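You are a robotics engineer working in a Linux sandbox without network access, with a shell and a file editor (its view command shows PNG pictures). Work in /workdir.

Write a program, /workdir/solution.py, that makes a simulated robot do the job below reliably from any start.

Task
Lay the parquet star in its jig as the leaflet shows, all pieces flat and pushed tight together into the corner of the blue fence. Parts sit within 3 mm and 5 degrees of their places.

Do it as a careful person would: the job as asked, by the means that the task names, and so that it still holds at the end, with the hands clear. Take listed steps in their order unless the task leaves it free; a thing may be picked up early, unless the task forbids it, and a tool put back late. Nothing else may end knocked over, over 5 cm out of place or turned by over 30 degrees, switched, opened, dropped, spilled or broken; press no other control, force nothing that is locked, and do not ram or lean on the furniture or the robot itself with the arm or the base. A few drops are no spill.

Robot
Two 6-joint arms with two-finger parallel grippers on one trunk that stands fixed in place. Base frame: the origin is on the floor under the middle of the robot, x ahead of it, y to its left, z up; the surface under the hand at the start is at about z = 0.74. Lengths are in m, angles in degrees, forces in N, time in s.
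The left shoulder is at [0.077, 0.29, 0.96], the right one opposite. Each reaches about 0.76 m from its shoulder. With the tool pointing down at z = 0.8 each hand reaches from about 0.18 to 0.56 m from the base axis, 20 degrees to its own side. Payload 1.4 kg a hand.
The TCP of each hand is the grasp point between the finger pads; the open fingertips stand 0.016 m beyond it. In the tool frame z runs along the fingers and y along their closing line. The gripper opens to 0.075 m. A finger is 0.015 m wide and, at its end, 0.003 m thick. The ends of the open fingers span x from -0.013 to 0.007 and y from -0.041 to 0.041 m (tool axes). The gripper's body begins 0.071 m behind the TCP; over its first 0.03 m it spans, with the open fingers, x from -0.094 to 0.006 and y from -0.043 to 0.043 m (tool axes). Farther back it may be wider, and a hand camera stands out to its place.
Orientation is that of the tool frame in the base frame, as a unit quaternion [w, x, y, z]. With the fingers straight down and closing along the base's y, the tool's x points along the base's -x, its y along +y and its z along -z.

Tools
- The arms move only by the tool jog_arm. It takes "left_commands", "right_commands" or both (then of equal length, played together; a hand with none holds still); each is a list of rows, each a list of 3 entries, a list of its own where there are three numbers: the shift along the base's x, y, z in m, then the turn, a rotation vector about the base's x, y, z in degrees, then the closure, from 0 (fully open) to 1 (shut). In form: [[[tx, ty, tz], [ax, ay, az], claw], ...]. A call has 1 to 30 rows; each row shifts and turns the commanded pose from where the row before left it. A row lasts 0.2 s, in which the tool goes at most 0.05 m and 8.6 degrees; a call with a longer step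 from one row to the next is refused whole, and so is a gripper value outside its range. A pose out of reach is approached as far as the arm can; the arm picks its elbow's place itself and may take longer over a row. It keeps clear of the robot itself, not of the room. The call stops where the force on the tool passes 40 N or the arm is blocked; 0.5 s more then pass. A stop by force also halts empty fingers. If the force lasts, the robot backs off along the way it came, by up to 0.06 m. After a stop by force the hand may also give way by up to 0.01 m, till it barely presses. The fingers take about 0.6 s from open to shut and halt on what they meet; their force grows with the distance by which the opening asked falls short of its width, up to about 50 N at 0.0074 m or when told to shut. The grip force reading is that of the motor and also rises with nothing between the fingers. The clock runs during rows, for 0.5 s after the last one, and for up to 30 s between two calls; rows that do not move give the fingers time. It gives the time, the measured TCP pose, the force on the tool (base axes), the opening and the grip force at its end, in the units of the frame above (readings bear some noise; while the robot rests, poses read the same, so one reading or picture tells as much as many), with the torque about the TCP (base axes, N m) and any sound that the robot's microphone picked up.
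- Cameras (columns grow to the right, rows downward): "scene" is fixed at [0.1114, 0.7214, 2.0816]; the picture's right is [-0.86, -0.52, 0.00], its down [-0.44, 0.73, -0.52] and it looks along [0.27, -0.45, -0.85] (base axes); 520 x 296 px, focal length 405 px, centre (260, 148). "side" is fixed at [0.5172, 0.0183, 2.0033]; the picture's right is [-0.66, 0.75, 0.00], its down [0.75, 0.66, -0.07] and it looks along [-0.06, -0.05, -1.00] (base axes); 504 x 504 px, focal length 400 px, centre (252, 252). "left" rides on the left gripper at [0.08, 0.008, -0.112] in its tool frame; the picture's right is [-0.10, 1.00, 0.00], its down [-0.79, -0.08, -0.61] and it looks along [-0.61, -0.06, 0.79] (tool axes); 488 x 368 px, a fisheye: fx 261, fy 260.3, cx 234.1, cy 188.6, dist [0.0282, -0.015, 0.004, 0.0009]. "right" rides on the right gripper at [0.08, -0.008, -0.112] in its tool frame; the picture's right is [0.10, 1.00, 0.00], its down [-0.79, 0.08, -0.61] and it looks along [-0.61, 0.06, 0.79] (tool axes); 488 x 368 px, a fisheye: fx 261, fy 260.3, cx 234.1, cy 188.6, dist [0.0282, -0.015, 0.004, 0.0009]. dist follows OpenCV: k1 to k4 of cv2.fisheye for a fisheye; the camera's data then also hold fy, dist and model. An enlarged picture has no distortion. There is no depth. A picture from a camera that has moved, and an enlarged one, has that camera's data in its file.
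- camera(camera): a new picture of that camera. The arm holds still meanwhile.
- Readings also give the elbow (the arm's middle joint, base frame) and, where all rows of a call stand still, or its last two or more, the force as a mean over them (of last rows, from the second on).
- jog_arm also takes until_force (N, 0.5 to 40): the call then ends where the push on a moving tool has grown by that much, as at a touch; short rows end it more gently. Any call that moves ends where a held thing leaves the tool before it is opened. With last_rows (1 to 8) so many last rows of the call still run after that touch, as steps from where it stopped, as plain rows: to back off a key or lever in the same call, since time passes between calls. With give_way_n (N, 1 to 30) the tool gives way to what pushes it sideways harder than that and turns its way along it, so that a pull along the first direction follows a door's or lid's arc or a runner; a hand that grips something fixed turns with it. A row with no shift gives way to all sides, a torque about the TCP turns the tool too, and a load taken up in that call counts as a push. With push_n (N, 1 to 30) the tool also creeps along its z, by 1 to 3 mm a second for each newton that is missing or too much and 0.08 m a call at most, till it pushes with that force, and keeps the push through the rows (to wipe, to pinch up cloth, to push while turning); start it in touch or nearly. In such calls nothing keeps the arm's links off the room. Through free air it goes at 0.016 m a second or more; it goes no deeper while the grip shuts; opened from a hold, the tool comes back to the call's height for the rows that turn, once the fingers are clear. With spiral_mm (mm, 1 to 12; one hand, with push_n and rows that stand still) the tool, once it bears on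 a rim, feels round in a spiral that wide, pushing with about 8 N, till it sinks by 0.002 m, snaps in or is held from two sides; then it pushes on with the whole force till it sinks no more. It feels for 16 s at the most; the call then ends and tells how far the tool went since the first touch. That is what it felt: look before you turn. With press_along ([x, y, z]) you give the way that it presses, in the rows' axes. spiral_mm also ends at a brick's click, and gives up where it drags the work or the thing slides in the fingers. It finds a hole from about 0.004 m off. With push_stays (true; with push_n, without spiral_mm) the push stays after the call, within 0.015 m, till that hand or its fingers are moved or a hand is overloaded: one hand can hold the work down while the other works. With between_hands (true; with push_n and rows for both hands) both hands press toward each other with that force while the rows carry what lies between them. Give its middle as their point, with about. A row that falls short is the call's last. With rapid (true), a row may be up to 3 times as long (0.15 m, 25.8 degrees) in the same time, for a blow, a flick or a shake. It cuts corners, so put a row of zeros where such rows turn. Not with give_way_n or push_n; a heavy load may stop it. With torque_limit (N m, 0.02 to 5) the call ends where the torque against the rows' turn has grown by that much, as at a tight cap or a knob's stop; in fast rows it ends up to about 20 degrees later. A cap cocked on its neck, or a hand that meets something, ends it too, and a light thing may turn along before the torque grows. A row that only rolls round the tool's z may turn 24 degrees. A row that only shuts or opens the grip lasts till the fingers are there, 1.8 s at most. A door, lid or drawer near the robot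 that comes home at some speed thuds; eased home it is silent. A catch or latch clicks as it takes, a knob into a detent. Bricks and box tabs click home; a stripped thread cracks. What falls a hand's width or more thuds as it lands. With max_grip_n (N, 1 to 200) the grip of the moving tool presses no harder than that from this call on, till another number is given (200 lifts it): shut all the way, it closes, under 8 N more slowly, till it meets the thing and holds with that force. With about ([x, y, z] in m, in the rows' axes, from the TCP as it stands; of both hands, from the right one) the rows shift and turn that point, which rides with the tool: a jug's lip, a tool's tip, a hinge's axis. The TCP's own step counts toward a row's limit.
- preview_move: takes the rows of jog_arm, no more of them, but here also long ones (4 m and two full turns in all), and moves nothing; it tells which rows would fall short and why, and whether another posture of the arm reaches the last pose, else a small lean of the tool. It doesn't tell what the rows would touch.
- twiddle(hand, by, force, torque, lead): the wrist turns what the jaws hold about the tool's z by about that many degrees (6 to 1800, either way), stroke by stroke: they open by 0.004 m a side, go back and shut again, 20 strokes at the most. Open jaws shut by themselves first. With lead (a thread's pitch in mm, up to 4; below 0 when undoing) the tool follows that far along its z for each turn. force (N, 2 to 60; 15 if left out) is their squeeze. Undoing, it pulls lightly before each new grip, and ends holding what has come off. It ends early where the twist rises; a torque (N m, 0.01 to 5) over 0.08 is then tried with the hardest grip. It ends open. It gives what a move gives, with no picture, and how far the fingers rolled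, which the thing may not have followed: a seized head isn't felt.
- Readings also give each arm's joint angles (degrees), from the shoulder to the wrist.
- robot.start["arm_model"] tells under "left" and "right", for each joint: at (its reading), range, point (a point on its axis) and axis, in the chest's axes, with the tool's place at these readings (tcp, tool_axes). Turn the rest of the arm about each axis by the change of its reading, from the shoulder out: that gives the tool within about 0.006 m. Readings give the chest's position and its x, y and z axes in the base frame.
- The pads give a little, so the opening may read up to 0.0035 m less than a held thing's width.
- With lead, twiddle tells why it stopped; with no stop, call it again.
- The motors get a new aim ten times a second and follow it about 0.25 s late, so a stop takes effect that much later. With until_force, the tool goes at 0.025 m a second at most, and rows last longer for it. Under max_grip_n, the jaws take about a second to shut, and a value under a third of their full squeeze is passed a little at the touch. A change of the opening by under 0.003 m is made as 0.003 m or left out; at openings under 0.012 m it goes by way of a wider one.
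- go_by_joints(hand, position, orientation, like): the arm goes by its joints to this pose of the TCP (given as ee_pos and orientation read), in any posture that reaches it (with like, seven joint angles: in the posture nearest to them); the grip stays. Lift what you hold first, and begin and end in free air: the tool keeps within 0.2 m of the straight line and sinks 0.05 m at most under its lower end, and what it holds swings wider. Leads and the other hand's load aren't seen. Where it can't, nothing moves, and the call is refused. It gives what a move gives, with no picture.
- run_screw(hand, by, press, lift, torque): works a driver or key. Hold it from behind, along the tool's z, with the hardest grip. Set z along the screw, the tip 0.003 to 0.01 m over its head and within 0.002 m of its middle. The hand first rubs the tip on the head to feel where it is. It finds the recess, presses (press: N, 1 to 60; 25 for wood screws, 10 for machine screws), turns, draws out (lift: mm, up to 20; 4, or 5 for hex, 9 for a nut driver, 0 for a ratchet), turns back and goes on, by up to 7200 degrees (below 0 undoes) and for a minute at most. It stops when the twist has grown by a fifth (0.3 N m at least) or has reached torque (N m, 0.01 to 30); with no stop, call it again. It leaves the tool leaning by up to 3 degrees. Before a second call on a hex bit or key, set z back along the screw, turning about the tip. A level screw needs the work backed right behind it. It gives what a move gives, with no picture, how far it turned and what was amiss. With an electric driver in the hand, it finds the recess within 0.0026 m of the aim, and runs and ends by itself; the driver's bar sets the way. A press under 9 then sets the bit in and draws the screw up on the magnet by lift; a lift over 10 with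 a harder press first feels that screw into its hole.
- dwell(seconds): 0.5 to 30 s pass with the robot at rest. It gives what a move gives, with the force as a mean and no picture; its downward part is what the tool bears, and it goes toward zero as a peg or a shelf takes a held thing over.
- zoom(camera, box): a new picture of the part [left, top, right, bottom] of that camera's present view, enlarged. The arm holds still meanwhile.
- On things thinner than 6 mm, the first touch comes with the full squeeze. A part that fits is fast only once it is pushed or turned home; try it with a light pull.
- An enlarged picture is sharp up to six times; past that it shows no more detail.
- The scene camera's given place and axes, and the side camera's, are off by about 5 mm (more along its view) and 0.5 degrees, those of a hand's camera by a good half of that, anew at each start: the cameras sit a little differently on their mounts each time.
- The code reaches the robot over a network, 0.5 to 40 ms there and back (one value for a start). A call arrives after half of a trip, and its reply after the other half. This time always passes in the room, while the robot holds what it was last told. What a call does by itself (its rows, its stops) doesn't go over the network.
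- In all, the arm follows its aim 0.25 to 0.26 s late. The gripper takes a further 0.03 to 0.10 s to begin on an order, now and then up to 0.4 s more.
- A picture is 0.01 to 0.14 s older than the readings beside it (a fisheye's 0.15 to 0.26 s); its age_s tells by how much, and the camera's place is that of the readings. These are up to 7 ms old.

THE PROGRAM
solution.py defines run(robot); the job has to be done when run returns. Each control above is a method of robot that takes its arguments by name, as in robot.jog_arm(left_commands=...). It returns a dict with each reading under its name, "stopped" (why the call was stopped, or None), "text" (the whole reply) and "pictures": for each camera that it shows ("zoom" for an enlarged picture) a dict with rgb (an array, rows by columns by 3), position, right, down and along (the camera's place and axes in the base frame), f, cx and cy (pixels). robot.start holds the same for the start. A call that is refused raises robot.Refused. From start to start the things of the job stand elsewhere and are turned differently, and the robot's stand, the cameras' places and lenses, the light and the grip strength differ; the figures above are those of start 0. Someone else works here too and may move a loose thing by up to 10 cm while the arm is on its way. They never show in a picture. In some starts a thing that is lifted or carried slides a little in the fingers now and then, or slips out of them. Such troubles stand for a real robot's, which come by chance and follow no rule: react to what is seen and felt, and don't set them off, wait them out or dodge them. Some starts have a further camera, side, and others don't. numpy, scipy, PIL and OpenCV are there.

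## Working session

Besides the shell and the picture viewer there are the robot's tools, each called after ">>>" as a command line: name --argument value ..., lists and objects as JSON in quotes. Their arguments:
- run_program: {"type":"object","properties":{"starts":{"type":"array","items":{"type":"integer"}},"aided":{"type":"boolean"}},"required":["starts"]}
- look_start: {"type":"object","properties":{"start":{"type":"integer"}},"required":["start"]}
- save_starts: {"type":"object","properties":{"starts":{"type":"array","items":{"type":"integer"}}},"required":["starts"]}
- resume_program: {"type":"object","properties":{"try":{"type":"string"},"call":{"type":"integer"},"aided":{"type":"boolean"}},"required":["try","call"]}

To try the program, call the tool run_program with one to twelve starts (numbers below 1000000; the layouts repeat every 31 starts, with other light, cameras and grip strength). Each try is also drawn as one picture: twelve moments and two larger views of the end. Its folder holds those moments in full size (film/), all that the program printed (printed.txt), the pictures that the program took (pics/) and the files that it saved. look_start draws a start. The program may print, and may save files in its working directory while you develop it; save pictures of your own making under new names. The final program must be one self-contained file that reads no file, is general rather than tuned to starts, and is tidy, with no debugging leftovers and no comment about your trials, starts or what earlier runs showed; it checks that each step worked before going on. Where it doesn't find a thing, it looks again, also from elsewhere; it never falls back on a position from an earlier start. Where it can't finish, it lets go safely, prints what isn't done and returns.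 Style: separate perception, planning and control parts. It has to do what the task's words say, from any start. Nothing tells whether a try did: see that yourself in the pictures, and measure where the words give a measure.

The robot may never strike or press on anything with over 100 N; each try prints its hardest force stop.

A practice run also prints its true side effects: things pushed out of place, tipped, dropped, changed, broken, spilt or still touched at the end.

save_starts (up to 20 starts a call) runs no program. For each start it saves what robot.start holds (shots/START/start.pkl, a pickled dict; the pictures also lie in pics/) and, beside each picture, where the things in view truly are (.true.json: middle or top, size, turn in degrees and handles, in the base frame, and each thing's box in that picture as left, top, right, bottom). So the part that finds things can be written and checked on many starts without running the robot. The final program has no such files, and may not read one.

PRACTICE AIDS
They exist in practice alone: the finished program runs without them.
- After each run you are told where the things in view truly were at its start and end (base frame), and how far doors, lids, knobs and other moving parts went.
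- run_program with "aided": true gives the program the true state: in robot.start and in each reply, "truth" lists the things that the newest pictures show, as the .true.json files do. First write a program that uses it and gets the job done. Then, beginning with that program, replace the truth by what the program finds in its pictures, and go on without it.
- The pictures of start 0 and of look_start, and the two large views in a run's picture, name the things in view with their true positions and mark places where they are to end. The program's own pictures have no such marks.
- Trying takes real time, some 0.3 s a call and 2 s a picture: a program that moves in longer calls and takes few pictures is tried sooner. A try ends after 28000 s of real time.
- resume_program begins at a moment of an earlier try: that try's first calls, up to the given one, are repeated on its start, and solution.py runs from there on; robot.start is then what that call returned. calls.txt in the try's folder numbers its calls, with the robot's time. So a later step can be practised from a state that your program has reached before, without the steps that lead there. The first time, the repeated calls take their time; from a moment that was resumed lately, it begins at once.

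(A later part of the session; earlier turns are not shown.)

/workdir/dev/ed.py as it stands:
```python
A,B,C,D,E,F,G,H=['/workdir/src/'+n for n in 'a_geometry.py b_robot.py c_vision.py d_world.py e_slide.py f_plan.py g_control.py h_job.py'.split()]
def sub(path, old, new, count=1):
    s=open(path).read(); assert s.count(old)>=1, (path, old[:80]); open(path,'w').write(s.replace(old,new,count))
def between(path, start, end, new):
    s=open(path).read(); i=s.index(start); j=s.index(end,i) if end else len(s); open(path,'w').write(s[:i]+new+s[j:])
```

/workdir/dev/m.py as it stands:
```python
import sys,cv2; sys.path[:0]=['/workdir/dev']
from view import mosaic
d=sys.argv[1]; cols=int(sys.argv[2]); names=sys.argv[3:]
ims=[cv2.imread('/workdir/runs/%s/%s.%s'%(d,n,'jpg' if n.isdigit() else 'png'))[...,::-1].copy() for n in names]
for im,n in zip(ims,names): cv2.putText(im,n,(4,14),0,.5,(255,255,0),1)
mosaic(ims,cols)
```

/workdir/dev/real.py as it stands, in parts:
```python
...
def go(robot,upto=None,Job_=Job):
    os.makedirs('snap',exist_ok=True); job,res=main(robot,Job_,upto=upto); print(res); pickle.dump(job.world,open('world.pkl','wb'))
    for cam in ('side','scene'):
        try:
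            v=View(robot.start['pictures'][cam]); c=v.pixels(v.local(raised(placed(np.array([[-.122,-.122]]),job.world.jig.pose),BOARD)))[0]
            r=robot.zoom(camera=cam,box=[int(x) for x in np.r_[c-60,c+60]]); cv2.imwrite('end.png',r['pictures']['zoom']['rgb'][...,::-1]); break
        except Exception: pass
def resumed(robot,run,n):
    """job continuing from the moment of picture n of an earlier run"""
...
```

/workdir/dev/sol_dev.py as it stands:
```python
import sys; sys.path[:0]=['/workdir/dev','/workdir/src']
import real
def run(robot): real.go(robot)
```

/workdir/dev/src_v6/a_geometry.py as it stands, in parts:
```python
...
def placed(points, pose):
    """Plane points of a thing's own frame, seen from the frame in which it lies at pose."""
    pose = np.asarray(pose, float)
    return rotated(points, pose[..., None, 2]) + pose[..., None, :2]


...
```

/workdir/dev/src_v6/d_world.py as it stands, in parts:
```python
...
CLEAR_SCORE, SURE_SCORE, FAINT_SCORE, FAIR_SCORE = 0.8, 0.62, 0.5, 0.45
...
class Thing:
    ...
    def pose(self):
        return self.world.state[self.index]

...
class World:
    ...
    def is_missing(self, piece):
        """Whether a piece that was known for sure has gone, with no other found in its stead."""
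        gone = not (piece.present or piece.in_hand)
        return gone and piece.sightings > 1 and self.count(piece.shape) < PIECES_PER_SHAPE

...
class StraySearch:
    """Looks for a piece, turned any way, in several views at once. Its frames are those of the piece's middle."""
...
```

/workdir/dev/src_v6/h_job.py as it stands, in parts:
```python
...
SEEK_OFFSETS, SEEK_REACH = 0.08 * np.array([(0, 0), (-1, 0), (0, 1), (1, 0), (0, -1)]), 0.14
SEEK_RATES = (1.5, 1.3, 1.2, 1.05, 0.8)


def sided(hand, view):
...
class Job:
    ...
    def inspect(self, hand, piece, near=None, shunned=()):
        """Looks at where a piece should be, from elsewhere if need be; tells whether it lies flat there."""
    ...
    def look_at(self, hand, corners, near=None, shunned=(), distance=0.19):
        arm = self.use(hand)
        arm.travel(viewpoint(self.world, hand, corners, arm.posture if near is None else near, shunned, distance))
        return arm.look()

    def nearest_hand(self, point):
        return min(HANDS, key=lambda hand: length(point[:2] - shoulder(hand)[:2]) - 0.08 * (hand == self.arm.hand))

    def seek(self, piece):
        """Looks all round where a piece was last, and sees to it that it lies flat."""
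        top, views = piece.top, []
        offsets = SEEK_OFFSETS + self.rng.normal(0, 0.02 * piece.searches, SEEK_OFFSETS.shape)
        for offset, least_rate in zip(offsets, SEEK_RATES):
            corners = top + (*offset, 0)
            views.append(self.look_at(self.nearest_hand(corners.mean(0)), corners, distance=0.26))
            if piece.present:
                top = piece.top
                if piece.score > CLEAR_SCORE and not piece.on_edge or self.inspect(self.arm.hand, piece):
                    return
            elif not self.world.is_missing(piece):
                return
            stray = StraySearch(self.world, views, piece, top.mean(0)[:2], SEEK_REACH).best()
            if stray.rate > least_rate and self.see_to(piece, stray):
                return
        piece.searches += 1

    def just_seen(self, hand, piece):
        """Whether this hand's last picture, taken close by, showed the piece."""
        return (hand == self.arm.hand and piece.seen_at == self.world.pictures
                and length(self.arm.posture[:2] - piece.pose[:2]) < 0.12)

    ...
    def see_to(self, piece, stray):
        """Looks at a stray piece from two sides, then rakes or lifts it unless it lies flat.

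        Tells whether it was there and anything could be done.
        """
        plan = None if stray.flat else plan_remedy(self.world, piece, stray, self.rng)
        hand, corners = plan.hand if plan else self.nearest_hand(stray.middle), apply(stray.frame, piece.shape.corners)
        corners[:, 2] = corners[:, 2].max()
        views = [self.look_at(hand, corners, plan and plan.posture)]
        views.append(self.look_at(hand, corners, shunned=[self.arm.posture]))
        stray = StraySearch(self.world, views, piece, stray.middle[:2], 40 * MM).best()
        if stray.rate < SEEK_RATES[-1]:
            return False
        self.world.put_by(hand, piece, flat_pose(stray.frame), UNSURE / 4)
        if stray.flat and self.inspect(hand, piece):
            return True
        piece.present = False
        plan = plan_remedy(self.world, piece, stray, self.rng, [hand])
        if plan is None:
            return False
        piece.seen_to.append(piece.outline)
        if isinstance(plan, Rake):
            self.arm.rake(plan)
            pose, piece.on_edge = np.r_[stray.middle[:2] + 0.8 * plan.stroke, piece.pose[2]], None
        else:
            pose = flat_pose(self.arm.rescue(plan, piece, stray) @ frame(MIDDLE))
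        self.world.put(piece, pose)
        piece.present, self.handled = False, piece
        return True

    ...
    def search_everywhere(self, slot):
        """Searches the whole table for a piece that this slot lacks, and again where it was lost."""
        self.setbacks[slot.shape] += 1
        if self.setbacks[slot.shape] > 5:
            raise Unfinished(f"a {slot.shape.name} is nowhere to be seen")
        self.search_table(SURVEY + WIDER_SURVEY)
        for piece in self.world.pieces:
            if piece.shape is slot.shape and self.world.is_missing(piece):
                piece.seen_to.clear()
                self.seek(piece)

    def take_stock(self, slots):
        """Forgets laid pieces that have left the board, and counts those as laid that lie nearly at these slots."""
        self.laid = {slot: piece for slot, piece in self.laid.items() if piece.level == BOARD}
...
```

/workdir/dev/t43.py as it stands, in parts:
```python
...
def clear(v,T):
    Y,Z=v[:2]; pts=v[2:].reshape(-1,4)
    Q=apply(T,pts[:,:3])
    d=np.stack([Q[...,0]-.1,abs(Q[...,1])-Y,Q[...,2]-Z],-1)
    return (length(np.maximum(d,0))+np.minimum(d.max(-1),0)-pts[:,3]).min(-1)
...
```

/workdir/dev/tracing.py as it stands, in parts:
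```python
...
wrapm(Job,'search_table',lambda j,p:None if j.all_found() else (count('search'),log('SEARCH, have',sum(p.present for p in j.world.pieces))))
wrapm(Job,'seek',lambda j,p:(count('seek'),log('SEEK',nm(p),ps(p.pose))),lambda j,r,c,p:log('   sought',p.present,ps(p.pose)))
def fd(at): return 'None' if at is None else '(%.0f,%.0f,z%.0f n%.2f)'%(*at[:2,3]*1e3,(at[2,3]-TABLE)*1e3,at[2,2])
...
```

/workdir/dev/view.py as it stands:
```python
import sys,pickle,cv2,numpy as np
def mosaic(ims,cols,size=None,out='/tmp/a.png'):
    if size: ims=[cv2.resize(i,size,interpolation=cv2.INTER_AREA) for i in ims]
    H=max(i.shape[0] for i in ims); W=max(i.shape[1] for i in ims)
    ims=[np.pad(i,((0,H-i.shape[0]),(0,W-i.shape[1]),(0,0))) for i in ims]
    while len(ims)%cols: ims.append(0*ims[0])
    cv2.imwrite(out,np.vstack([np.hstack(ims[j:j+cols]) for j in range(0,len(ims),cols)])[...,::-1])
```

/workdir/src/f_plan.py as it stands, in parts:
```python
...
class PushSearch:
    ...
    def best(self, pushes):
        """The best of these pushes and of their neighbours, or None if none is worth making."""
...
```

View /tmp/a.png

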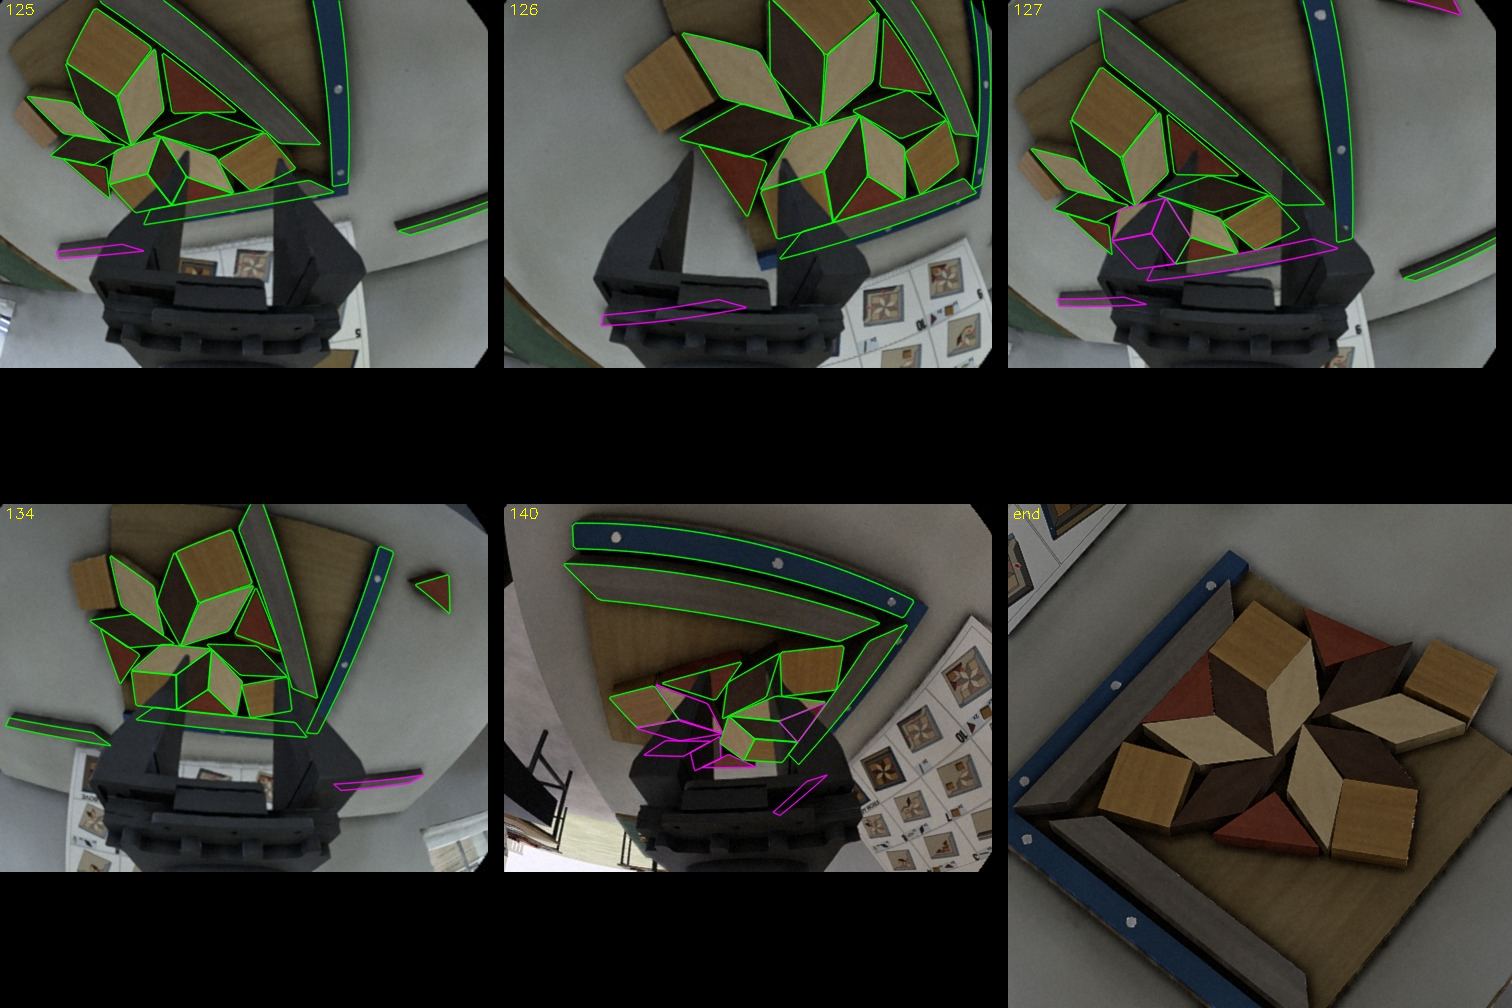

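```bash
cd /workdir/dev; python m.py 042_start166 3 125 126 127 134 140 315; ls -la /tmp/a.png
```

```text
-rw-r--r-- 1 agent agent 1624493 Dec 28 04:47 /tmp/a.png
```

```bash
cd /workdir/dev; cat > fix4.py <<'E'
from ed import *
sub(H,'''SEEK_RATES = (1.5, 1.3, 1.2, 1.05, 0.8)
''','''SEEK_RATES = (1.5, 1.3, 1.2, 1.05, 0.8)
BOARD_QUARTERS = np.array(list(itertools.product((-0.22, -0.04), repeat=2)))
''')
between(H,'    def seek(self, piece):','    def just_seen','''    def seek(self, piece, shift=(0, 0)):
        """Looks all round where a piece was last, or so far from there, and sees to it that it lies flat.

        Tells whether it turned up.
        """
        top, views = piece.top + (*shift, 0), []
        offsets = SEEK_OFFSETS + self.rng.normal(0, 0.015 * min(piece.searches, 2), SEEK_OFFSETS.shape)
        for offset, least_rate in zip(offsets, SEEK_RATES):
            corners = top + (*offset, 0)
            views.append(self.look_at(self.nearest_hand(corners.mean(0)), corners, distance=0.26))
            if piece.present:
                top = piece.top
                if piece.score > CLEAR_SCORE and not piece.on_edge or self.inspect(self.arm.hand, piece):
                    return True
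            elif not self.world.is_missing(piece):
                return True
            stray = StraySearch(self.world, views, piece, top.mean(0)[:2], SEEK_REACH).best()
            if stray.rate > least_rate and self.see_to(piece, stray):
                return True
        piece.searches += 1
        return False

''')
sub(H,"piece.present, self.handled = False, piece\n","piece.present, piece.searches, self.handled = False, 0, piece\n")
sub(H,'''for a piece that this slot lacks, and again where it was lost."""''','''for a piece that this slot lacks, then where it was lost and round the board."""''')
sub(H,'''                piece.seen_to.clear()
                self.seek(piece)
''','''                piece.seen_to.clear()
                for shift in [(0, 0), *(placed(BOARD_QUARTERS, self.world.jig.pose) - piece.pose[:2])]:
                    if self.seek(piece, shift):
                        return
''')
E
python fix4.py; awk 'length>120' ../src/*.py
sed -i "s/wrapm(Job,'seek',lambda j,p:(count('seek'),log('SEEK',nm(p),ps(p.pose))),lambda j,r,c,p:/wrapm(Job,'seek',lambda j,p,*s:(count('seek'),log('SEEK',nm(p),ps(p.pose),*s)),lambda j,r,c,p,*s:/" tracing.py
grep camera ../runs/042_start166/calls.txt | sed -n 134p
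cat > ../solution.py <<'E'
import sys; sys.path[:0]=['/workdir/dev','/workdir/src']
import real
def run(robot): real.go(robot,Job_=real.resumed(robot,'042_start166',134))
E
```

```text
551 1385.5 s camera
```

>>> resume_program --try "042_start166" --call 550

```text
start 166: the program ran to its end; ended at 4238 s after 999 calls; force stops 0; side effects: none; picture: runs/054_start166/film.png
truly, at the start (base frame, m): maple diamond middle [0.403, 0.166, 0.749], turned -154.0 degrees; walnut diamond middle [0.287, -0.291, 0.749], turned 100.0 degrees; maple diamond middle [0.289, 0.075, 0.749], turned -67.0 degrees; walnut diamond middle [0.29, -0.154, 0.749], turned -98.0 degrees; maple diamond middle [0.29, -0.414, 0.749], turned -95.0 degrees; walnut diamond middle [0.264, 0.353, 0.749], turned -129.0 degrees; maple diamond middle [0.393, -0.353, 0.749], turned -78.0 degrees; walnut diamond middle [0.43, 0.293, 0.749], turned -12.0 degrees; oak square middle [0.478, 0.421, 0.749], turned 139.0 degrees; cherry triangle middle [0.648, 0.343, 0.749], turned 163.0 degrees; ash border strip middle [0.564, 0.244, 0.749], turned -85.0 degrees; oak square middle [0.48, -0.254, 0.749], turned -98.0 degrees; cherry triangle middle [0.562, -0.526, 0.749], turned 171.0 degrees; ash border strip middle [0.564, -0.342, 0.749], turned -89.0 degrees; oak square middle [0.291, 0.193, 0.749], turned -162.0 degrees; cherry triangle middle [0.367, 0.451, 0.749], turned -59.0 degrees
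truly, at the end (base frame, m): maple diamond middle [0.518, -0.029, 0.761], turned -158.0 degrees; walnut diamond middle [0.491, -0.002, 0.761], turned 68.0 degrees; maple diamond middle [0.452, -0.002, 0.761], turned -67.0 degrees; walnut diamond middle [0.518, -0.068, 0.761], turned 157.0 degrees; maple diamond middle [0.491, -0.095, 0.761], turned 112.0 degrees; walnut diamond middle [0.424, -0.029, 0.761], turned 158.0 degrees; maple diamond middle [0.425, -0.068, 0.761], turned 22.0 degrees; walnut diamond middle [0.452, -0.095, 0.761], turned 67.0 degrees; oak square middle [0.537, -0.114, 0.761], turned 0.0 degrees; cherry triangle middle [0.545, -0.049, 0.761], turned 90.0 degrees; ash border strip middle [0.471, 0.058, 0.761], turned -180.0 degrees; oak square middle [0.405, -0.114, 0.761], turned -90.0 degrees; cherry triangle middle [0.471, 0.025, 0.761], turned -180.0 degrees; ash border strip middle [0.578, -0.049, 0.761], turned 90.0 degrees; oak square middle [0.406, 0.017, 0.761], turned -90.0 degrees; cherry triangle middle [0.471, -0.122, 0.761], turned 0.0 degrees
DONE {'seek': 6, 'fetch': 30, 'push': 62, 'carry': 29, 'rescue': 2} cpu 275 max err 1.3
```

```bash
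cd /workdir; cp dev/sol_dev.py solution.py; cp -r src dev/src_v7
```

```text
(no output)
```

>>> run_program --starts '[172,173,174,175,176,177,178,179,180,181,182,184]'

```text
start 172: the program ran to its end; ended at 2003 s after 699 calls; force stops 0; side effects: none; picture: runs/055_start172/film.png
truly, at the start (base frame, m): maple diamond middle [0.278, 0.115, 0.749], turned -72.0 degrees; walnut diamond middle [0.483, -0.143, 0.749], turned 63.0 degrees; maple diamond middle [0.309, 0.313, 0.749], turned -173.0 degrees; walnut diamond middle [0.381, -0.183, 0.749], turned -92.0 degrees; maple diamond middle [0.298, -0.185, 0.749], turned 114.0 degrees; walnut diamond middle [0.314, 0.534, 0.749], turned 57.0 degrees; maple diamond middle [0.35, -0.289, 0.749], turned 171.0 degrees; walnut diamond middle [0.389, 0.389, 0.749], turned -16.0 degrees; oak square middle [0.429, 0.245, 0.749], turned -91.0 degrees; cherry triangle middle [0.429, 0.463, 0.749], turned -179.0 degrees; ash border strip middle [0.565, 0.355, 0.749], turned -90.0 degrees; oak square middle [0.285, -0.052, 0.749], turned -127.0 degrees; cherry triangle middle [0.603, -0.461, 0.749], turned 29.0 degrees; ash border strip middle [0.565, -0.255, 0.749], turned -90.0 degrees; oak square middle [0.503, 0.346, 0.749], turned -104.0 degrees; cherry triangle middle [0.49, 0.545, 0.749], turned -91.0 degrees
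truly, at the end (base frame, m): maple diamond middle [0.425, 0.032, 0.761], turned -158.0 degrees; walnut diamond middle [0.425, 0.071, 0.761], turned -22.0 degrees; maple diamond middle [0.452, 0.098, 0.761], turned 113.0 degrees; walnut diamond middle [0.452, 0.005, 0.761], turned -113.0 degrees; maple diamond middle [0.518, 0.071, 0.761], turned -158.0 degrees; walnut diamond middle [0.491, 0.098, 0.761], turned -112.0 degrees; maple diamond middle [0.491, 0.005, 0.761], turned -68.0 degrees; walnut diamond middle [0.518, 0.032, 0.761], turned -23.0 degrees; oak square middle [0.405, -0.014, 0.761], turned 179.0 degrees; cherry triangle middle [0.471, 0.125, 0.761], turned -180.0 degrees; ash border strip middle [0.578, 0.051, 0.761], turned 90.0 degrees; oak square middle [0.405, 0.117, 0.761], turned -180.0 degrees; cherry triangle middle [0.396, 0.051, 0.761], turned -91.0 degrees; ash border strip middle [0.471, 0.158, 0.761], turned 180.0 degrees; oak square middle [0.537, 0.117, 0.761], turned -90.0 degrees; cherry triangle middle [0.545, 0.051, 0.761], turned 90.0 degrees
DONE {'search': 1, 'carry': 23, 'push': 36, 'fetch': 2} cpu 152 max err 1.1

start 173: the program ran to its end; ended at 1931 s after 681 calls; force stops 0; side effects: none; picture: runs/055_start173/film.png
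truly, at the start (base frame, m): maple diamond middle [0.292, -0.041, 0.749], turned -92.0 degrees; walnut diamond middle [0.316, -0.264, 0.749], turned -92.0 degrees; maple diamond middle [0.409, 0.22, 0.749], turned 94.0 degrees; walnut diamond middle [0.397, -0.234, 0.749], turned -89.0 degrees; maple diamond middle [0.296, -0.414, 0.749], turned 119.0 degrees; walnut diamond middle [0.303, 0.38, 0.749], turned -63.0 degrees; maple diamond middle [0.384, -0.388, 0.749], turned -88.0 degrees; walnut diamond middle [0.394, 0.378, 0.749], turned -90.0 degrees; oak square middle [0.485, 0.187, 0.749], turned -92.0 degrees; cherry triangle middle [0.304, 0.502, 0.749], turned 8.0 degrees; ash border strip middle [0.584, 0.29, 0.749], turned -78.0 degrees; oak square middle [0.492, -0.228, 0.749], turned -130.0 degrees; cherry triangle middle [0.443, -0.541, 0.749], turned -161.0 degrees; ash border strip middle [0.584, -0.307, 0.749], turned -93.0 degrees; oak square middle [0.467, 0.347, 0.749], turned -69.0 degrees; cherry triangle middle [0.482, 0.498, 0.749], turned -60.0 degrees
truly, at the end (base frame, m): maple diamond middle [0.424, -0.018, 0.761], turned -158.0 degrees; walnut diamond middle [0.425, 0.021, 0.761], turned 158.0 degrees; maple diamond middle [0.452, 0.048, 0.761], turned 113.0 degrees; walnut diamond middle [0.518, -0.018, 0.761], turned -23.0 degrees; maple diamond middle [0.491, -0.045, 0.761], turned -68.0 degrees; walnut diamond middle [0.452, -0.045, 0.761], turned -112.0 degrees; maple diamond middle [0.518, 0.021, 0.761], turned 22.0 degrees; walnut diamond middle [0.491, 0.048, 0.761], turned -112.0 degrees; oak square middle [0.406, -0.065, 0.761], turned -90.0 degrees; cherry triangle middle [0.472, -0.073, 0.761], turned 0.0 degrees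; ash border strip middle [0.578, 0.001, 0.761], turned 90.0 degrees; oak square middle [0.537, -0.064, 0.761], turned 180.0 degrees; cherry triangle middle [0.396, 0.002, 0.761], turned -89.0 degrees; ash border strip middle [0.471, 0.108, 0.761], turned 180.0 degrees; oak square middle [0.537, 0.067, 0.761], turned -90.0 degrees; cherry triangle middle [0.471, 0.075, 0.761], turned -180.0 degrees
DONE {'carry': 24, 'push': 36, 'fetch': 3} cpu 141 max err 1.4

start 174: the program ran to its end; ended at 2377 s after 834 calls; force stops 0; side effects: none; picture: runs/055_start174/film.png
truly, at the start (base frame, m): maple diamond middle [0.345, 0.314, 0.749], turned 80.0 degrees; walnut diamond middle [0.34, -0.038, 0.749], turned -99.0 degrees; maple diamond middle [0.43, 0.353, 0.749], turned -86.0 degrees; walnut diamond middle [0.333, -0.177, 0.749], turned -108.0 degrees; maple diamond middle [0.327, -0.328, 0.749], turned 85.0 degrees; walnut diamond middle [0.334, 0.469, 0.749], turned 94.0 degrees; maple diamond middle [0.438, -0.294, 0.749], turned -100.0 degrees; walnut diamond middle [0.429, 0.484, 0.749], turned -81.0 degrees; oak square middle [0.533, 0.302, 0.749], turned -24.0 degrees; cherry triangle middle [0.788, 0.443, 0.749], turned -83.0 degrees; ash border strip middle [0.51, 0.638, 0.749], turned 10.0 degrees; oak square middle [0.525, -0.104, 0.749], turned -142.0 degrees; cherry triangle middle [0.527, -0.24, 0.749], turned -177.0 degrees; ash border strip middle [0.611, -0.228, 0.749], turned -93.0 degrees; oak square middle [0.513, 0.394, 0.749], turned 99.0 degrees; cherry triangle middle [0.521, 0.532, 0.749], turned -10.0 degrees
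truly, at the end (base frame, m): maple diamond middle [0.502, 0.148, 0.761], turned 113.0 degrees; walnut diamond middle [0.502, 0.055, 0.761], turned -112.0 degrees; maple diamond middle [0.568, 0.121, 0.761], turned 22.0 degrees; walnut diamond middle [0.541, 0.148, 0.761], turned -112.0 degrees; maple diamond middle [0.475, 0.082, 0.761], turned -157.0 degrees; walnut diamond middle [0.474, 0.121, 0.761], turned -22.0 degrees; maple diamond middle [0.541, 0.055, 0.761], turned -68.0 degrees; walnut diamond middle [0.568, 0.082, 0.761], turned 157.0 degrees; oak square middle [0.587, 0.167, 0.761], turned 0.0 degrees; cherry triangle middle [0.447, 0.101, 0.761], turned -90.0 degrees; ash border strip middle [0.628, 0.101, 0.761], turned 90.0 degrees; oak square middle [0.455, 0.167, 0.761], turned -90.0 degrees; cherry triangle middle [0.521, 0.175, 0.761], turned -180.0 degrees; ash border strip middle [0.521, 0.208, 0.761], turned -180.0 degrees; oak square middle [0.587, 0.035, 0.761], turned 90.0 degrees; cherry triangle middle [0.521, 0.027, 0.761], turned 1.0 degrees
DONE {'search': 1, 'carry': 26, 'push': 49, 'fetch': 10} cpu 167 max err 1.2

start 175: the program ran to its end; ended at 2027 s after 722 calls; force stops 0; side effects: none; picture: runs/055_start175/film.png
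truly, at the start (base frame, m): maple diamond middle [0.302, 0.331, 0.749], turned -120.0 degrees; walnut diamond middle [0.388, -0.125, 0.749], turned -76.0 degrees; maple diamond middle [0.382, 0.35, 0.749], turned -89.0 degrees; walnut diamond middle [0.303, 0.02, 0.749], turned 65.0 degrees; maple diamond middle [0.269, -0.241, 0.749], turned -119.0 degrees; walnut diamond middle [0.345, 0.474, 0.749], turned 179.0 degrees; maple diamond middle [0.38, -0.218, 0.749], turned 3.0 degrees; walnut diamond middle [0.574, 0.607, 0.749], turned 6.0 degrees; oak square middle [0.477, 0.305, 0.749], turned -92.0 degrees; cherry triangle middle [0.419, 0.598, 0.749], turned -151.0 degrees; ash border strip middle [0.564, 0.419, 0.749], turned -95.0 degrees; oak square middle [0.487, -0.107, 0.749], turned -81.0 degrees; cherry triangle middle [0.474, -0.291, 0.749], turned -163.0 degrees; ash border strip middle [0.563, -0.27, 0.749], turned -89.0 degrees; oak square middle [0.492, 0.393, 0.749], turned -82.0 degrees; cherry triangle middle [0.755, 0.471, 0.749], turned -168.0 degrees
truly, at the end (base frame, m): maple diamond middle [0.452, 0.148, 0.761], turned 113.0 degrees; walnut diamond middle [0.424, 0.121, 0.761], turned -22.0 degrees; maple diamond middle [0.518, 0.121, 0.761], turned 22.0 degrees; walnut diamond middle [0.452, 0.055, 0.761], turned 67.0 degrees; maple diamond middle [0.425, 0.082, 0.761], turned -158.0 degrees; walnut diamond middle [0.518, 0.082, 0.761], turned 157.0 degrees; maple diamond middle [0.491, 0.055, 0.761], turned 112.0 degrees; walnut diamond middle [0.491, 0.148, 0.761], turned -112.0 degrees; oak square middle [0.537, 0.036, 0.761], turned -90.0 degrees; cherry triangle middle [0.545, 0.101, 0.761], turned 90.0 degrees; ash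 border strip middle [0.578, 0.101, 0.761], turned 90.0 degrees; oak square middle [0.406, 0.167, 0.761], turned 0.0 degrees; cherry triangle middle [0.471, 0.175, 0.761], turned -180.0 degrees; ash border strip middle [0.471, 0.208, 0.761], turned 180.0 degrees; oak square middle [0.537, 0.167, 0.761], turned -90.0 degrees; cherry triangle middle [0.397, 0.101, 0.761], turned -90.0 degrees
DONE {'carry': 24, 'push': 44, 'fetch': 9} cpu 151 max err 1.4

start 176: the program ran to its end; ended at 2076 s after 724 calls; force stops 0; side effects: none; picture: runs/055_start176/film.png
truly, at the start (base frame, m): maple diamond middle [0.274, 0.151, 0.749], turned -77.0 degrees; walnut diamond middle [0.317, -0.17, 0.749], turned -82.0 degrees; maple diamond middle [0.462, 0.33, 0.749], turned 2.0 degrees; walnut diamond middle [0.39, -0.185, 0.749], turned -85.0 degrees; maple diamond middle [0.287, -0.386, 0.749], turned 145.0 degrees; walnut diamond middle [0.289, 0.39, 0.749], turned 108.0 degrees; maple diamond middle [0.39, -0.328, 0.749], turned -92.0 degrees; walnut diamond middle [0.42, 0.433, 0.749], turned 33.0 degrees; oak square middle [0.416, 0.256, 0.749], turned -101.0 degrees; cherry triangle middle [0.306, 0.533, 0.749], turned 77.0 degrees; ash border strip middle [0.558, 0.367, 0.749], turned -90.0 degrees; oak square middle [0.466, -0.242, 0.749], turned 104.0 degrees; cherry triangle middle [0.396, -0.475, 0.749], turned 73.0 degrees; ash border strip middle [0.557, -0.301, 0.749], turned -86.0 degrees; oak square middle [0.323, 0.261, 0.749], turned -128.0 degrees; cherry triangle middle [0.631, 0.346, 0.749], turned -86.0 degrees
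truly, at the end (base frame, m): maple diamond middle [0.425, 0.032, 0.761], turned -158.0 degrees; walnut diamond middle [0.424, 0.071, 0.761], turned -23.0 degrees; maple diamond middle [0.518, 0.071, 0.761], turned 22.0 degrees; walnut diamond middle [0.518, 0.032, 0.761], turned -23.0 degrees; maple diamond middle [0.491, 0.005, 0.761], turned -68.0 degrees; walnut diamond middle [0.452, 0.004, 0.761], turned 67.0 degrees; maple diamond middle [0.452, 0.098, 0.761], turned -68.0 degrees; walnut diamond middle [0.491, 0.098, 0.761], turned -113.0 degrees; oak square middle [0.537, 0.117, 0.761], turned 180.0 degrees; cherry triangle middle [0.545, 0.052, 0.761], turned 90.0 degrees; ash border strip middle [0.578, 0.051, 0.761], turned 90.0 degrees; oak square middle [0.537, -0.015, 0.761], turned 90.0 degrees; cherry triangle middle [0.471, -0.023, 0.761], turned 0.0 degrees; ash border strip middle [0.471, 0.158, 0.761], turned -180.0 degrees; oak square middle [0.406, 0.117, 0.761], turned 90.0 degrees; cherry triangle middle [0.397, 0.051, 0.761], turned -90.0 degrees
DONE {'search': 1, 'carry': 22, 'push': 41, 'fetch': 6} cpu 161 max err 1.4

start 177: the program ran to its end; ended at 2353 s after 844 calls; force stops 0; side effects: none; picture: runs/055_start177/film.png
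truly, at the start (base frame, m): maple diamond middle [0.249, 0.123, 0.749], turned -130.0 degrees; walnut diamond middle [0.25, -0.32, 0.749], turned 60.0 degrees; maple diamond middle [0.371, 0.107, 0.749], turned 176.0 degrees; walnut diamond middle [0.25, -0.195, 0.749], turned -71.0 degrees; maple diamond middle [0.274, -0.466, 0.749], turned 36.0 degrees; walnut diamond middle [0.243, 0.251, 0.749], turned -142.0 degrees; maple diamond middle [0.498, -0.591, 0.749], turned -161.0 degrees; walnut diamond middle [0.359, 0.229, 0.749], turned -101.0 degrees; oak square middle [0.409, 0.392, 0.749], turned -7.0 degrees; cherry triangle middle [0.787, 0.162, 0.749], turned -84.0 degrees; ash border strip middle [0.515, 0.205, 0.749], turned -90.0 degrees; oak square middle [0.411, -0.46, 0.749], turned 121.0 degrees; cherry triangle middle [0.662, -0.472, 0.749], turned -91.0 degrees; ash border strip middle [0.513, -0.408, 0.749], turned -84.0 degrees; oak square middle [0.446, 0.2, 0.749], turned 53.0 degrees; cherry triangle middle [0.316, 0.372, 0.749], turned 176.0 degrees
truly, at the end (base frame, m): maple diamond middle [0.374, -0.118, 0.761], turned -158.0 degrees; walnut diamond middle [0.468, -0.118, 0.761], turned -23.0 degrees; maple diamond middle [0.402, -0.052, 0.761], turned 112.0 degrees; walnut diamond middle [0.402, -0.145, 0.761], turned -113.0 degrees; maple diamond middle [0.441, -0.145, 0.761], turned 112.0 degrees; walnut diamond middle [0.375, -0.079, 0.761], turned 158.0 degrees; maple diamond middle [0.468, -0.079, 0.761], turned -158.0 degrees; walnut diamond middle [0.441, -0.052, 0.761], turned -113.0 degrees; oak square middle [0.355, -0.164, 0.761], turned 179.0 degrees; cherry triangle middle [0.347, -0.098, 0.761], turned -90.0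 degrees; ash border strip middle [0.42, 0.008, 0.761], turned 180.0 degrees; oak square middle [0.487, -0.165, 0.761], turned 90.0 degrees; cherry triangle middle [0.421, -0.173, 0.761], turned 0.0 degrees; ash border strip middle [0.528, -0.099, 0.761], turned 90.0 degrees; oak square middle [0.356, -0.033, 0.761], turned 0.0 degrees; cherry triangle middle [0.421, -0.025, 0.761], turned -180.0 degrees
DONE {'search': 1, 'carry': 22, 'push': 59, 'fetch': 10} cpu 182 max err 1.7

start 178: the program ran to its end; ended at 2164 s after 748 calls; force stops 0; side effects: none; picture: runs/055_start178/film.png
truly, at the start (base frame, m): maple diamond middle [0.26, 0.254, 0.749], turned 65.0 degrees; walnut diamond middle [0.297, -0.157, 0.749], turned 169.0 degrees; maple diamond middle [0.374, 0.285, 0.749], turned -156.0 degrees; walnut diamond middle [0.405, -0.174, 0.749], turned -100.0 degrees; maple diamond middle [0.291, -0.395, 0.749], turned 51.0 degrees; walnut diamond middle [0.314, 0.408, 0.749], turned -88.0 degrees; maple diamond middle [0.388, -0.323, 0.749], turned -89.0 degrees; walnut diamond middle [0.431, 0.418, 0.749], turned -56.0 degrees; oak square middle [0.483, 0.284, 0.749], turned 84.0 degrees; cherry triangle middle [0.711, 0.354, 0.749], turned 171.0 degrees; ash border strip middle [0.563, 0.332, 0.749], turned -95.0 degrees; oak square middle [0.487, -0.161, 0.749], turned -90.0 degrees; cherry triangle middle [0.765, -0.221, 0.749], turned -158.0 degrees; ash border strip middle [0.562, -0.256, 0.749], turned -83.0 degrees; oak square middle [0.591, 0.572, 0.749], turned 105.0 degrees; cherry triangle middle [0.442, 0.582, 0.749], turned 70.0 degrees
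truly, at the end (base frame, m): maple diamond middle [0.425, 0.032, 0.761], turned 23.0 degrees; walnut diamond middle [0.452, 0.005, 0.761], turned -112.0 degrees; maple diamond middle [0.452, 0.098, 0.761], turned 113.0 degrees; walnut diamond middle [0.518, 0.032, 0.761], turned 157.0 degrees; maple diamond middle [0.491, 0.005, 0.761], turned -68.0 degrees; walnut diamond middle [0.424, 0.071, 0.761], turned -22.0 degrees; maple diamond middle [0.518, 0.071, 0.761], turned 22.0 degrees; walnut diamond middle [0.491, 0.098, 0.761], turned -112.0 degrees; oak square middle [0.537, 0.117, 0.761], turned 90.0 degrees; cherry triangle middle [0.471, 0.125, 0.761], turned -180.0 degrees; ash border strip middle [0.578, 0.051, 0.761], turned 90.0 degrees; oak square middle [0.537, -0.014, 0.761], turned -90.0 degrees; cherry triangle middle [0.397, 0.051, 0.761], turned -89.0 degrees; ash border strip middle [0.471, -0.057, 0.761], turned 0.0 degrees; oak square middle [0.406, -0.014, 0.761], turned 0.0 degrees; cherry triangle middle [0.471, -0.022, 0.761], turned 0.0 degrees
DONE {'carry': 20, 'push': 45, 'fetch': 2} cpu 181 max err 2.4

start 179: the program ran to its end; ended at 2161 s after 746 calls; force stops 0; side effects: none; picture: runs/055_start179/film.png
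truly, at the start (base frame, m): maple diamond middle [0.351, 0.291, 0.749], turned 83.0 degrees; walnut diamond middle [0.325, -0.042, 0.749], turned -85.0 degrees; maple diamond middle [0.419, 0.292, 0.749], turned -93.0 degrees; walnut diamond middle [0.461, -0.162, 0.749], turned 69.0 degrees; maple diamond middle [0.42, -0.315, 0.749], turned 152.0 degrees; walnut diamond middle [0.364, 0.405, 0.749], turned 5.0 degrees; maple diamond middle [0.538, -0.25, 0.749], turned 90.0 degrees; walnut diamond middle [0.505, 0.468, 0.749], turned -7.0 degrees; oak square middle [0.397, 0.56, 0.749], turned -85.0 degrees; cherry triangle middle [0.508, 0.305, 0.749], turned 50.0 degrees; ash border strip middle [0.618, 0.364, 0.749], turned -91.0 degrees; oak square middle [0.378, -0.159, 0.749], turned -95.0 degrees; cherry triangle middle [0.535, -0.487, 0.749], turned -173.0 degrees; ash border strip middle [0.627, -0.277, 0.749], turned -89.0 degrees; oak square middle [0.787, 0.39, 0.749], turned -159.0 degrees; cherry triangle middle [0.61, 0.547, 0.749], turned -153.0 degrees
truly, at the end (base frame, m): maple diamond middle [0.502, 0.098, 0.761], turned 113.0 degrees; walnut diamond middle [0.474, 0.071, 0.761], turned -22.0 degrees; maple diamond middle [0.568, 0.071, 0.761], turned -158.0 degrees; walnut diamond middle [0.568, 0.032, 0.761], turned -23.0 degrees; maple diamond middle [0.475, 0.032, 0.761], turned -158.0 degrees; walnut diamond middle [0.502, 0.005, 0.761], turned -113.0 degrees; maple diamond middle [0.541, 0.005, 0.761], turned 112.0 degrees; walnut diamond middle [0.541, 0.098, 0.761], turned 68.0 degrees; oak square middle [0.587, 0.117, 0.761], turned 180.0 degrees; cherry triangle middle [0.521, -0.022, 0.761], turned 0.0 degrees; ash border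 strip middle [0.628, 0.051, 0.761], turned 90.0 degrees; oak square middle [0.587, -0.015, 0.761], turned 180.0 degrees; cherry triangle middle [0.447, 0.051, 0.761], turned -91.0 degrees; ash border strip middle [0.521, 0.158, 0.761], turned -180.0 degrees; oak square middle [0.455, -0.014, 0.761], turned 180.0 degrees; cherry triangle middle [0.595, 0.051, 0.761], turned 90.0 degrees
DONE {'fetch': 8, 'push': 47, 'carry': 22} cpu 157 max err 1.4

start 180: the program ran to its end; ended at 2062 s after 724 calls; force stops 0; side effects: none; picture: runs/055_start180/film.png
truly, at the start (base frame, m): maple diamond middle [0.312, 0.198, 0.749], turned -114.0 degrees; walnut diamond middle [0.28, -0.256, 0.749], turned 142.0 degrees; maple diamond middle [0.424, 0.477, 0.749], turned 111.0 degrees; walnut diamond middle [0.386, -0.28, 0.749], turned -87.0 degrees; maple diamond middle [0.358, -0.406, 0.749], turned -161.0 degrees; walnut diamond middle [0.326, 0.338, 0.749], turned -20.0 degrees; maple diamond middle [0.552, -0.547, 0.749], turned 11.0 degrees; walnut diamond middle [0.772, 0.271, 0.749], turned 66.0 degrees; oak square middle [0.413, 0.157, 0.749], turned 87.0 degrees; cherry triangle middle [0.441, 0.308, 0.749], turned -103.0 degrees; ash border strip middle [0.548, 0.235, 0.749], turned -78.0 degrees; oak square middle [0.706, -0.35, 0.749], turned 170.0 degrees; cherry triangle middle [0.471, -0.459, 0.749], turned -177.0 degrees; ash border strip middle [0.578, -0.369, 0.749], turned -89.0 degrees; oak square middle [0.311, 0.46, 0.749], turned -87.0 degrees; cherry triangle middle [0.651, 0.433, 0.749], turned -137.0 degrees
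truly, at the end (base frame, m): maple diamond middle [0.491, -0.095, 0.761], turned 112.0 degrees; walnut diamond middle [0.518, -0.068, 0.761], turned 158.0 degrees; maple diamond middle [0.452, -0.002, 0.761], turned 113.0 degrees; walnut diamond middle [0.491, -0.002, 0.761], turned -112.0 degrees; maple diamond middle [0.518, -0.029, 0.761], turned -158.0 degrees; walnut diamond middle [0.425, -0.029, 0.761], turned -22.0 degrees; maple diamond middle [0.425, -0.068, 0.761], turned 22.0 degrees; walnut diamond middle [0.452, -0.095, 0.761], turned -113.0 degrees; oak square middle [0.537, 0.017, 0.761], turned -180.0 degrees; cherry triangle middle [0.471, 0.025, 0.761], turned -180.0 degrees; ash border strip middle [0.471, 0.058, 0.761], turned -180.0 degrees; oak square middle [0.406, -0.114, 0.761], turned -90.0 degrees; cherry triangle middle [0.396, -0.047, 0.761], turned -90.0 degrees; ash border strip middle [0.578, -0.049, 0.761], turned 90.0 degrees; oak square middle [0.406, 0.017, 0.761], turned 90.0 degrees; cherry triangle middle [0.545, -0.049, 0.761], turned 90.0 degrees
DONE {'carry': 21, 'push': 45, 'fetch': 6} cpu 166 max err 1.3

start 181: the program ran to its end; ended at 2240 s after 778 calls; force stops 0; side effects: none; picture: runs/055_start181/film.png
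truly, at the start (base frame, m): maple diamond middle [0.333, 0.02, 0.749], turned -123.0 degrees; walnut diamond middle [0.382, -0.238, 0.749], turned -168.0 degrees; maple diamond middle [0.446, 0.22, 0.749], turned -88.0 degrees; walnut diamond middle [0.34, -0.342, 0.749], turned -46.0 degrees; maple diamond middle [0.329, -0.148, 0.749], turned 27.0 degrees; walnut diamond middle [0.345, 0.376, 0.749], turned -100.0 degrees; maple diamond middle [0.429, -0.376, 0.749], turned -89.0 degrees; walnut diamond middle [0.422, 0.39, 0.749], turned -95.0 degrees; oak square middle [0.531, 0.449, 0.749], turned -43.0 degrees; cherry triangle middle [0.357, 0.237, 0.749], turned 151.0 degrees; ash border strip middle [0.613, 0.316, 0.749], turned -86.0 degrees; oak square middle [0.529, -0.204, 0.749], turned -74.0 degrees; cherry triangle middle [0.388, -0.534, 0.749], turned 112.0 degrees; ash border strip middle [0.615, -0.305, 0.749], turned -90.0 degrees; oak square middle [0.528, 0.19, 0.749], turned 60.0 degrees; cherry triangle middle [0.531, 0.303, 0.749], turned -128.0 degrees
truly, at the end (base frame, m): maple diamond middle [0.502, 0.048, 0.761], turned -67.0 degrees; walnut diamond middle [0.568, -0.018, 0.761], turned 157.0 degrees; maple diamond middle [0.568, 0.021, 0.761], turned -158.0 degrees; walnut diamond middle [0.502, -0.045, 0.761], turned 67.0 degrees; maple diamond middle [0.475, -0.018, 0.761], turned 22.0 degrees; walnut diamond middle [0.473, 0.02, 0.761], turned -23.0 degrees; maple diamond middle [0.541, -0.045, 0.761], turned -68.0 degrees; walnut diamond middle [0.541, 0.048, 0.761], turned -112.0 degrees; oak square middle [0.587, 0.067, 0.761], turned -90.0 degrees; cherry triangle middle [0.521, 0.075, 0.761], turned -180.0 degrees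; ash border strip middle [0.628, 0.001, 0.761], turned 90.0 degrees; oak square middle [0.587, -0.064, 0.761], turned -90.0 degrees; cherry triangle middle [0.521, -0.072, 0.761], turned 0.0 degrees; ash border strip middle [0.521, 0.108, 0.761], turned -180.0 degrees; oak square middle [0.454, 0.067, 0.761], turned -90.0 degrees; cherry triangle middle [0.595, 0.001, 0.761], turned 90.0 degrees
DONE {'fetch': 5, 'push': 46, 'carry': 24} cpu 161 max err 1.7

start 182: the program ran to its end; ended at 2331 s after 820 calls; force stops 0; side effects: none; picture: runs/055_start182/film.png
truly, at the start (base frame, m): maple diamond middle [0.345, 0.096, 0.749], turned -14.0 degrees; walnut diamond middle [0.336, -0.178, 0.749], turned 104.0 degrees; maple diamond middle [0.458, 0.112, 0.749], turned -83.0 degrees; walnut diamond middle [0.383, -0.344, 0.749], turned -171.0 degrees; maple diamond middle [0.35, -0.445, 0.749], turned 70.0 degrees; walnut diamond middle [0.326, 0.207, 0.749], turned 154.0 degrees; maple diamond middle [0.473, -0.55, 0.749], turned -165.0 degrees; walnut diamond middle [0.794, 0.231, 0.749], turned 144.0 degrees; oak square middle [0.544, 0.081, 0.749], turned -68.0 degrees; cherry triangle middle [0.627, 0.371, 0.749], turned -81.0 degrees; ash border strip middle [0.432, 0.373, 0.749], turned 95.0 degrees; oak square middle [0.692, -0.183, 0.749], turned 174.0 degrees; cherry triangle middle [0.512, -0.451, 0.749], turned -179.0 degrees; ash border strip middle [0.614, -0.395, 0.749], turned -97.0 degrees; oak square middle [0.34, 0.011, 0.749], turned -176.0 degrees; cherry triangle middle [0.52, 0.308, 0.749], turned 53.0 degrees
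truly, at the end (base frame, m): maple diamond middle [0.541, -0.145, 0.761], turned -67.0 degrees; walnut diamond middle [0.541, -0.052, 0.761], turned 68.0 degrees; maple diamond middle [0.475, -0.118, 0.761], turned -158.0 degrees; walnut diamond middle [0.568, -0.118, 0.761], turned 158.0 degrees; maple diamond middle [0.502, -0.052, 0.761], turned 113.0 degrees; walnut diamond middle [0.475, -0.079, 0.761], turned 158.0 degrees; maple diamond middle [0.568, -0.079, 0.761], turned -158.0 degrees; walnut diamond middle [0.502, -0.145, 0.761], turned 68.0 degrees; oak square middle [0.455, -0.033, 0.761], turned -90.0 degrees; cherry triangle middle [0.521, -0.172, 0.761], turned 0.0 degrees; ash border strip middle [0.628, -0.099, 0.761], turned 90.0 degrees; oak square middle [0.456, -0.164, 0.761], turned -90.0 degrees; cherry triangle middle [0.595, -0.099, 0.761], turned 90.0 degrees; ash border strip middle [0.521, 0.008, 0.761], turned -180.0 degrees; oak square middle [0.587, -0.164, 0.761], turned 90.0 degrees; cherry triangle middle [0.521, -0.025, 0.761], turned -180.0 degrees
DONE {'carry': 27, 'push': 52, 'fetch': 11} cpu 171 max err 2.4

start 184: the program ran to its end; ended at 2240 s after 778 calls; force stops 0; side effects: none; picture: runs/055_start184/film.png
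truly, at the start (base frame, m): maple diamond middle [0.301, -0.042, 0.749], turned 117.0 degrees; walnut diamond middle [0.286, -0.214, 0.749], turned -91.0 degrees; maple diamond middle [0.426, 0.234, 0.749], turned 1.0 degrees; walnut diamond middle [0.363, -0.179, 0.749], turned -97.0 degrees; maple diamond middle [0.322, -0.403, 0.749], turned 86.0 degrees; walnut diamond middle [0.311, 0.274, 0.749], turned 134.0 degrees; maple diamond middle [0.41, -0.352, 0.749], turned -79.0 degrees; walnut diamond middle [0.393, 0.436, 0.749], turned -119.0 degrees; oak square middle [0.77, 0.357, 0.749], turned 35.0 degrees; cherry triangle middle [0.512, 0.462, 0.749], turned -86.0 degrees; ash border strip middle [0.57, 0.377, 0.749], turned -89.0 degrees; oak square middle [0.469, -0.183, 0.749], turned -97.0 degrees; cherry triangle middle [0.481, -0.48, 0.749], turned 160.0 degrees; ash border strip middle [0.554, -0.287, 0.749], turned -86.0 degrees; oak square middle [0.496, 0.367, 0.749], turned -150.0 degrees; cherry triangle middle [0.406, 0.548, 0.749], turned 3.0 degrees
truly, at the end (base frame, m): maple diamond middle [0.424, 0.032, 0.761], turned 22.0 degrees; walnut diamond middle [0.452, 0.005, 0.761], turned -113.0 degrees; maple diamond middle [0.518, 0.071, 0.761], turned 23.0 degrees; walnut diamond middle [0.518, 0.032, 0.761], turned 158.0 degrees; maple diamond middle [0.491, 0.005, 0.761], turned 112.0 degrees; walnut diamond middle [0.425, 0.071, 0.761], turned 158.0 degrees; maple diamond middle [0.452, 0.098, 0.761], turned -67.0 degrees; walnut diamond middle [0.491, 0.098, 0.761], turned 68.0 degrees; oak square middle [0.405, 0.117, 0.761], turned -90.0 degrees; cherry triangle middle [0.545, 0.051, 0.761], turned 90.0 degrees; ash border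 strip middle [0.578, 0.051, 0.761], turned 90.0 degrees; oak square middle [0.537, -0.014, 0.761], turned 180.0 degrees; cherry triangle middle [0.471, 0.125, 0.761], turned -180.0 degrees; ash border strip middle [0.471, 0.158, 0.761], turned 180.0 degrees; oak square middle [0.537, 0.117, 0.761], turned -180.0 degrees; cherry triangle middle [0.396, 0.052, 0.761], turned -90.0 degrees
DONE {'search': 1, 'carry': 20, 'push': 48, 'fetch': 7} cpu 174 max err 1.3
```

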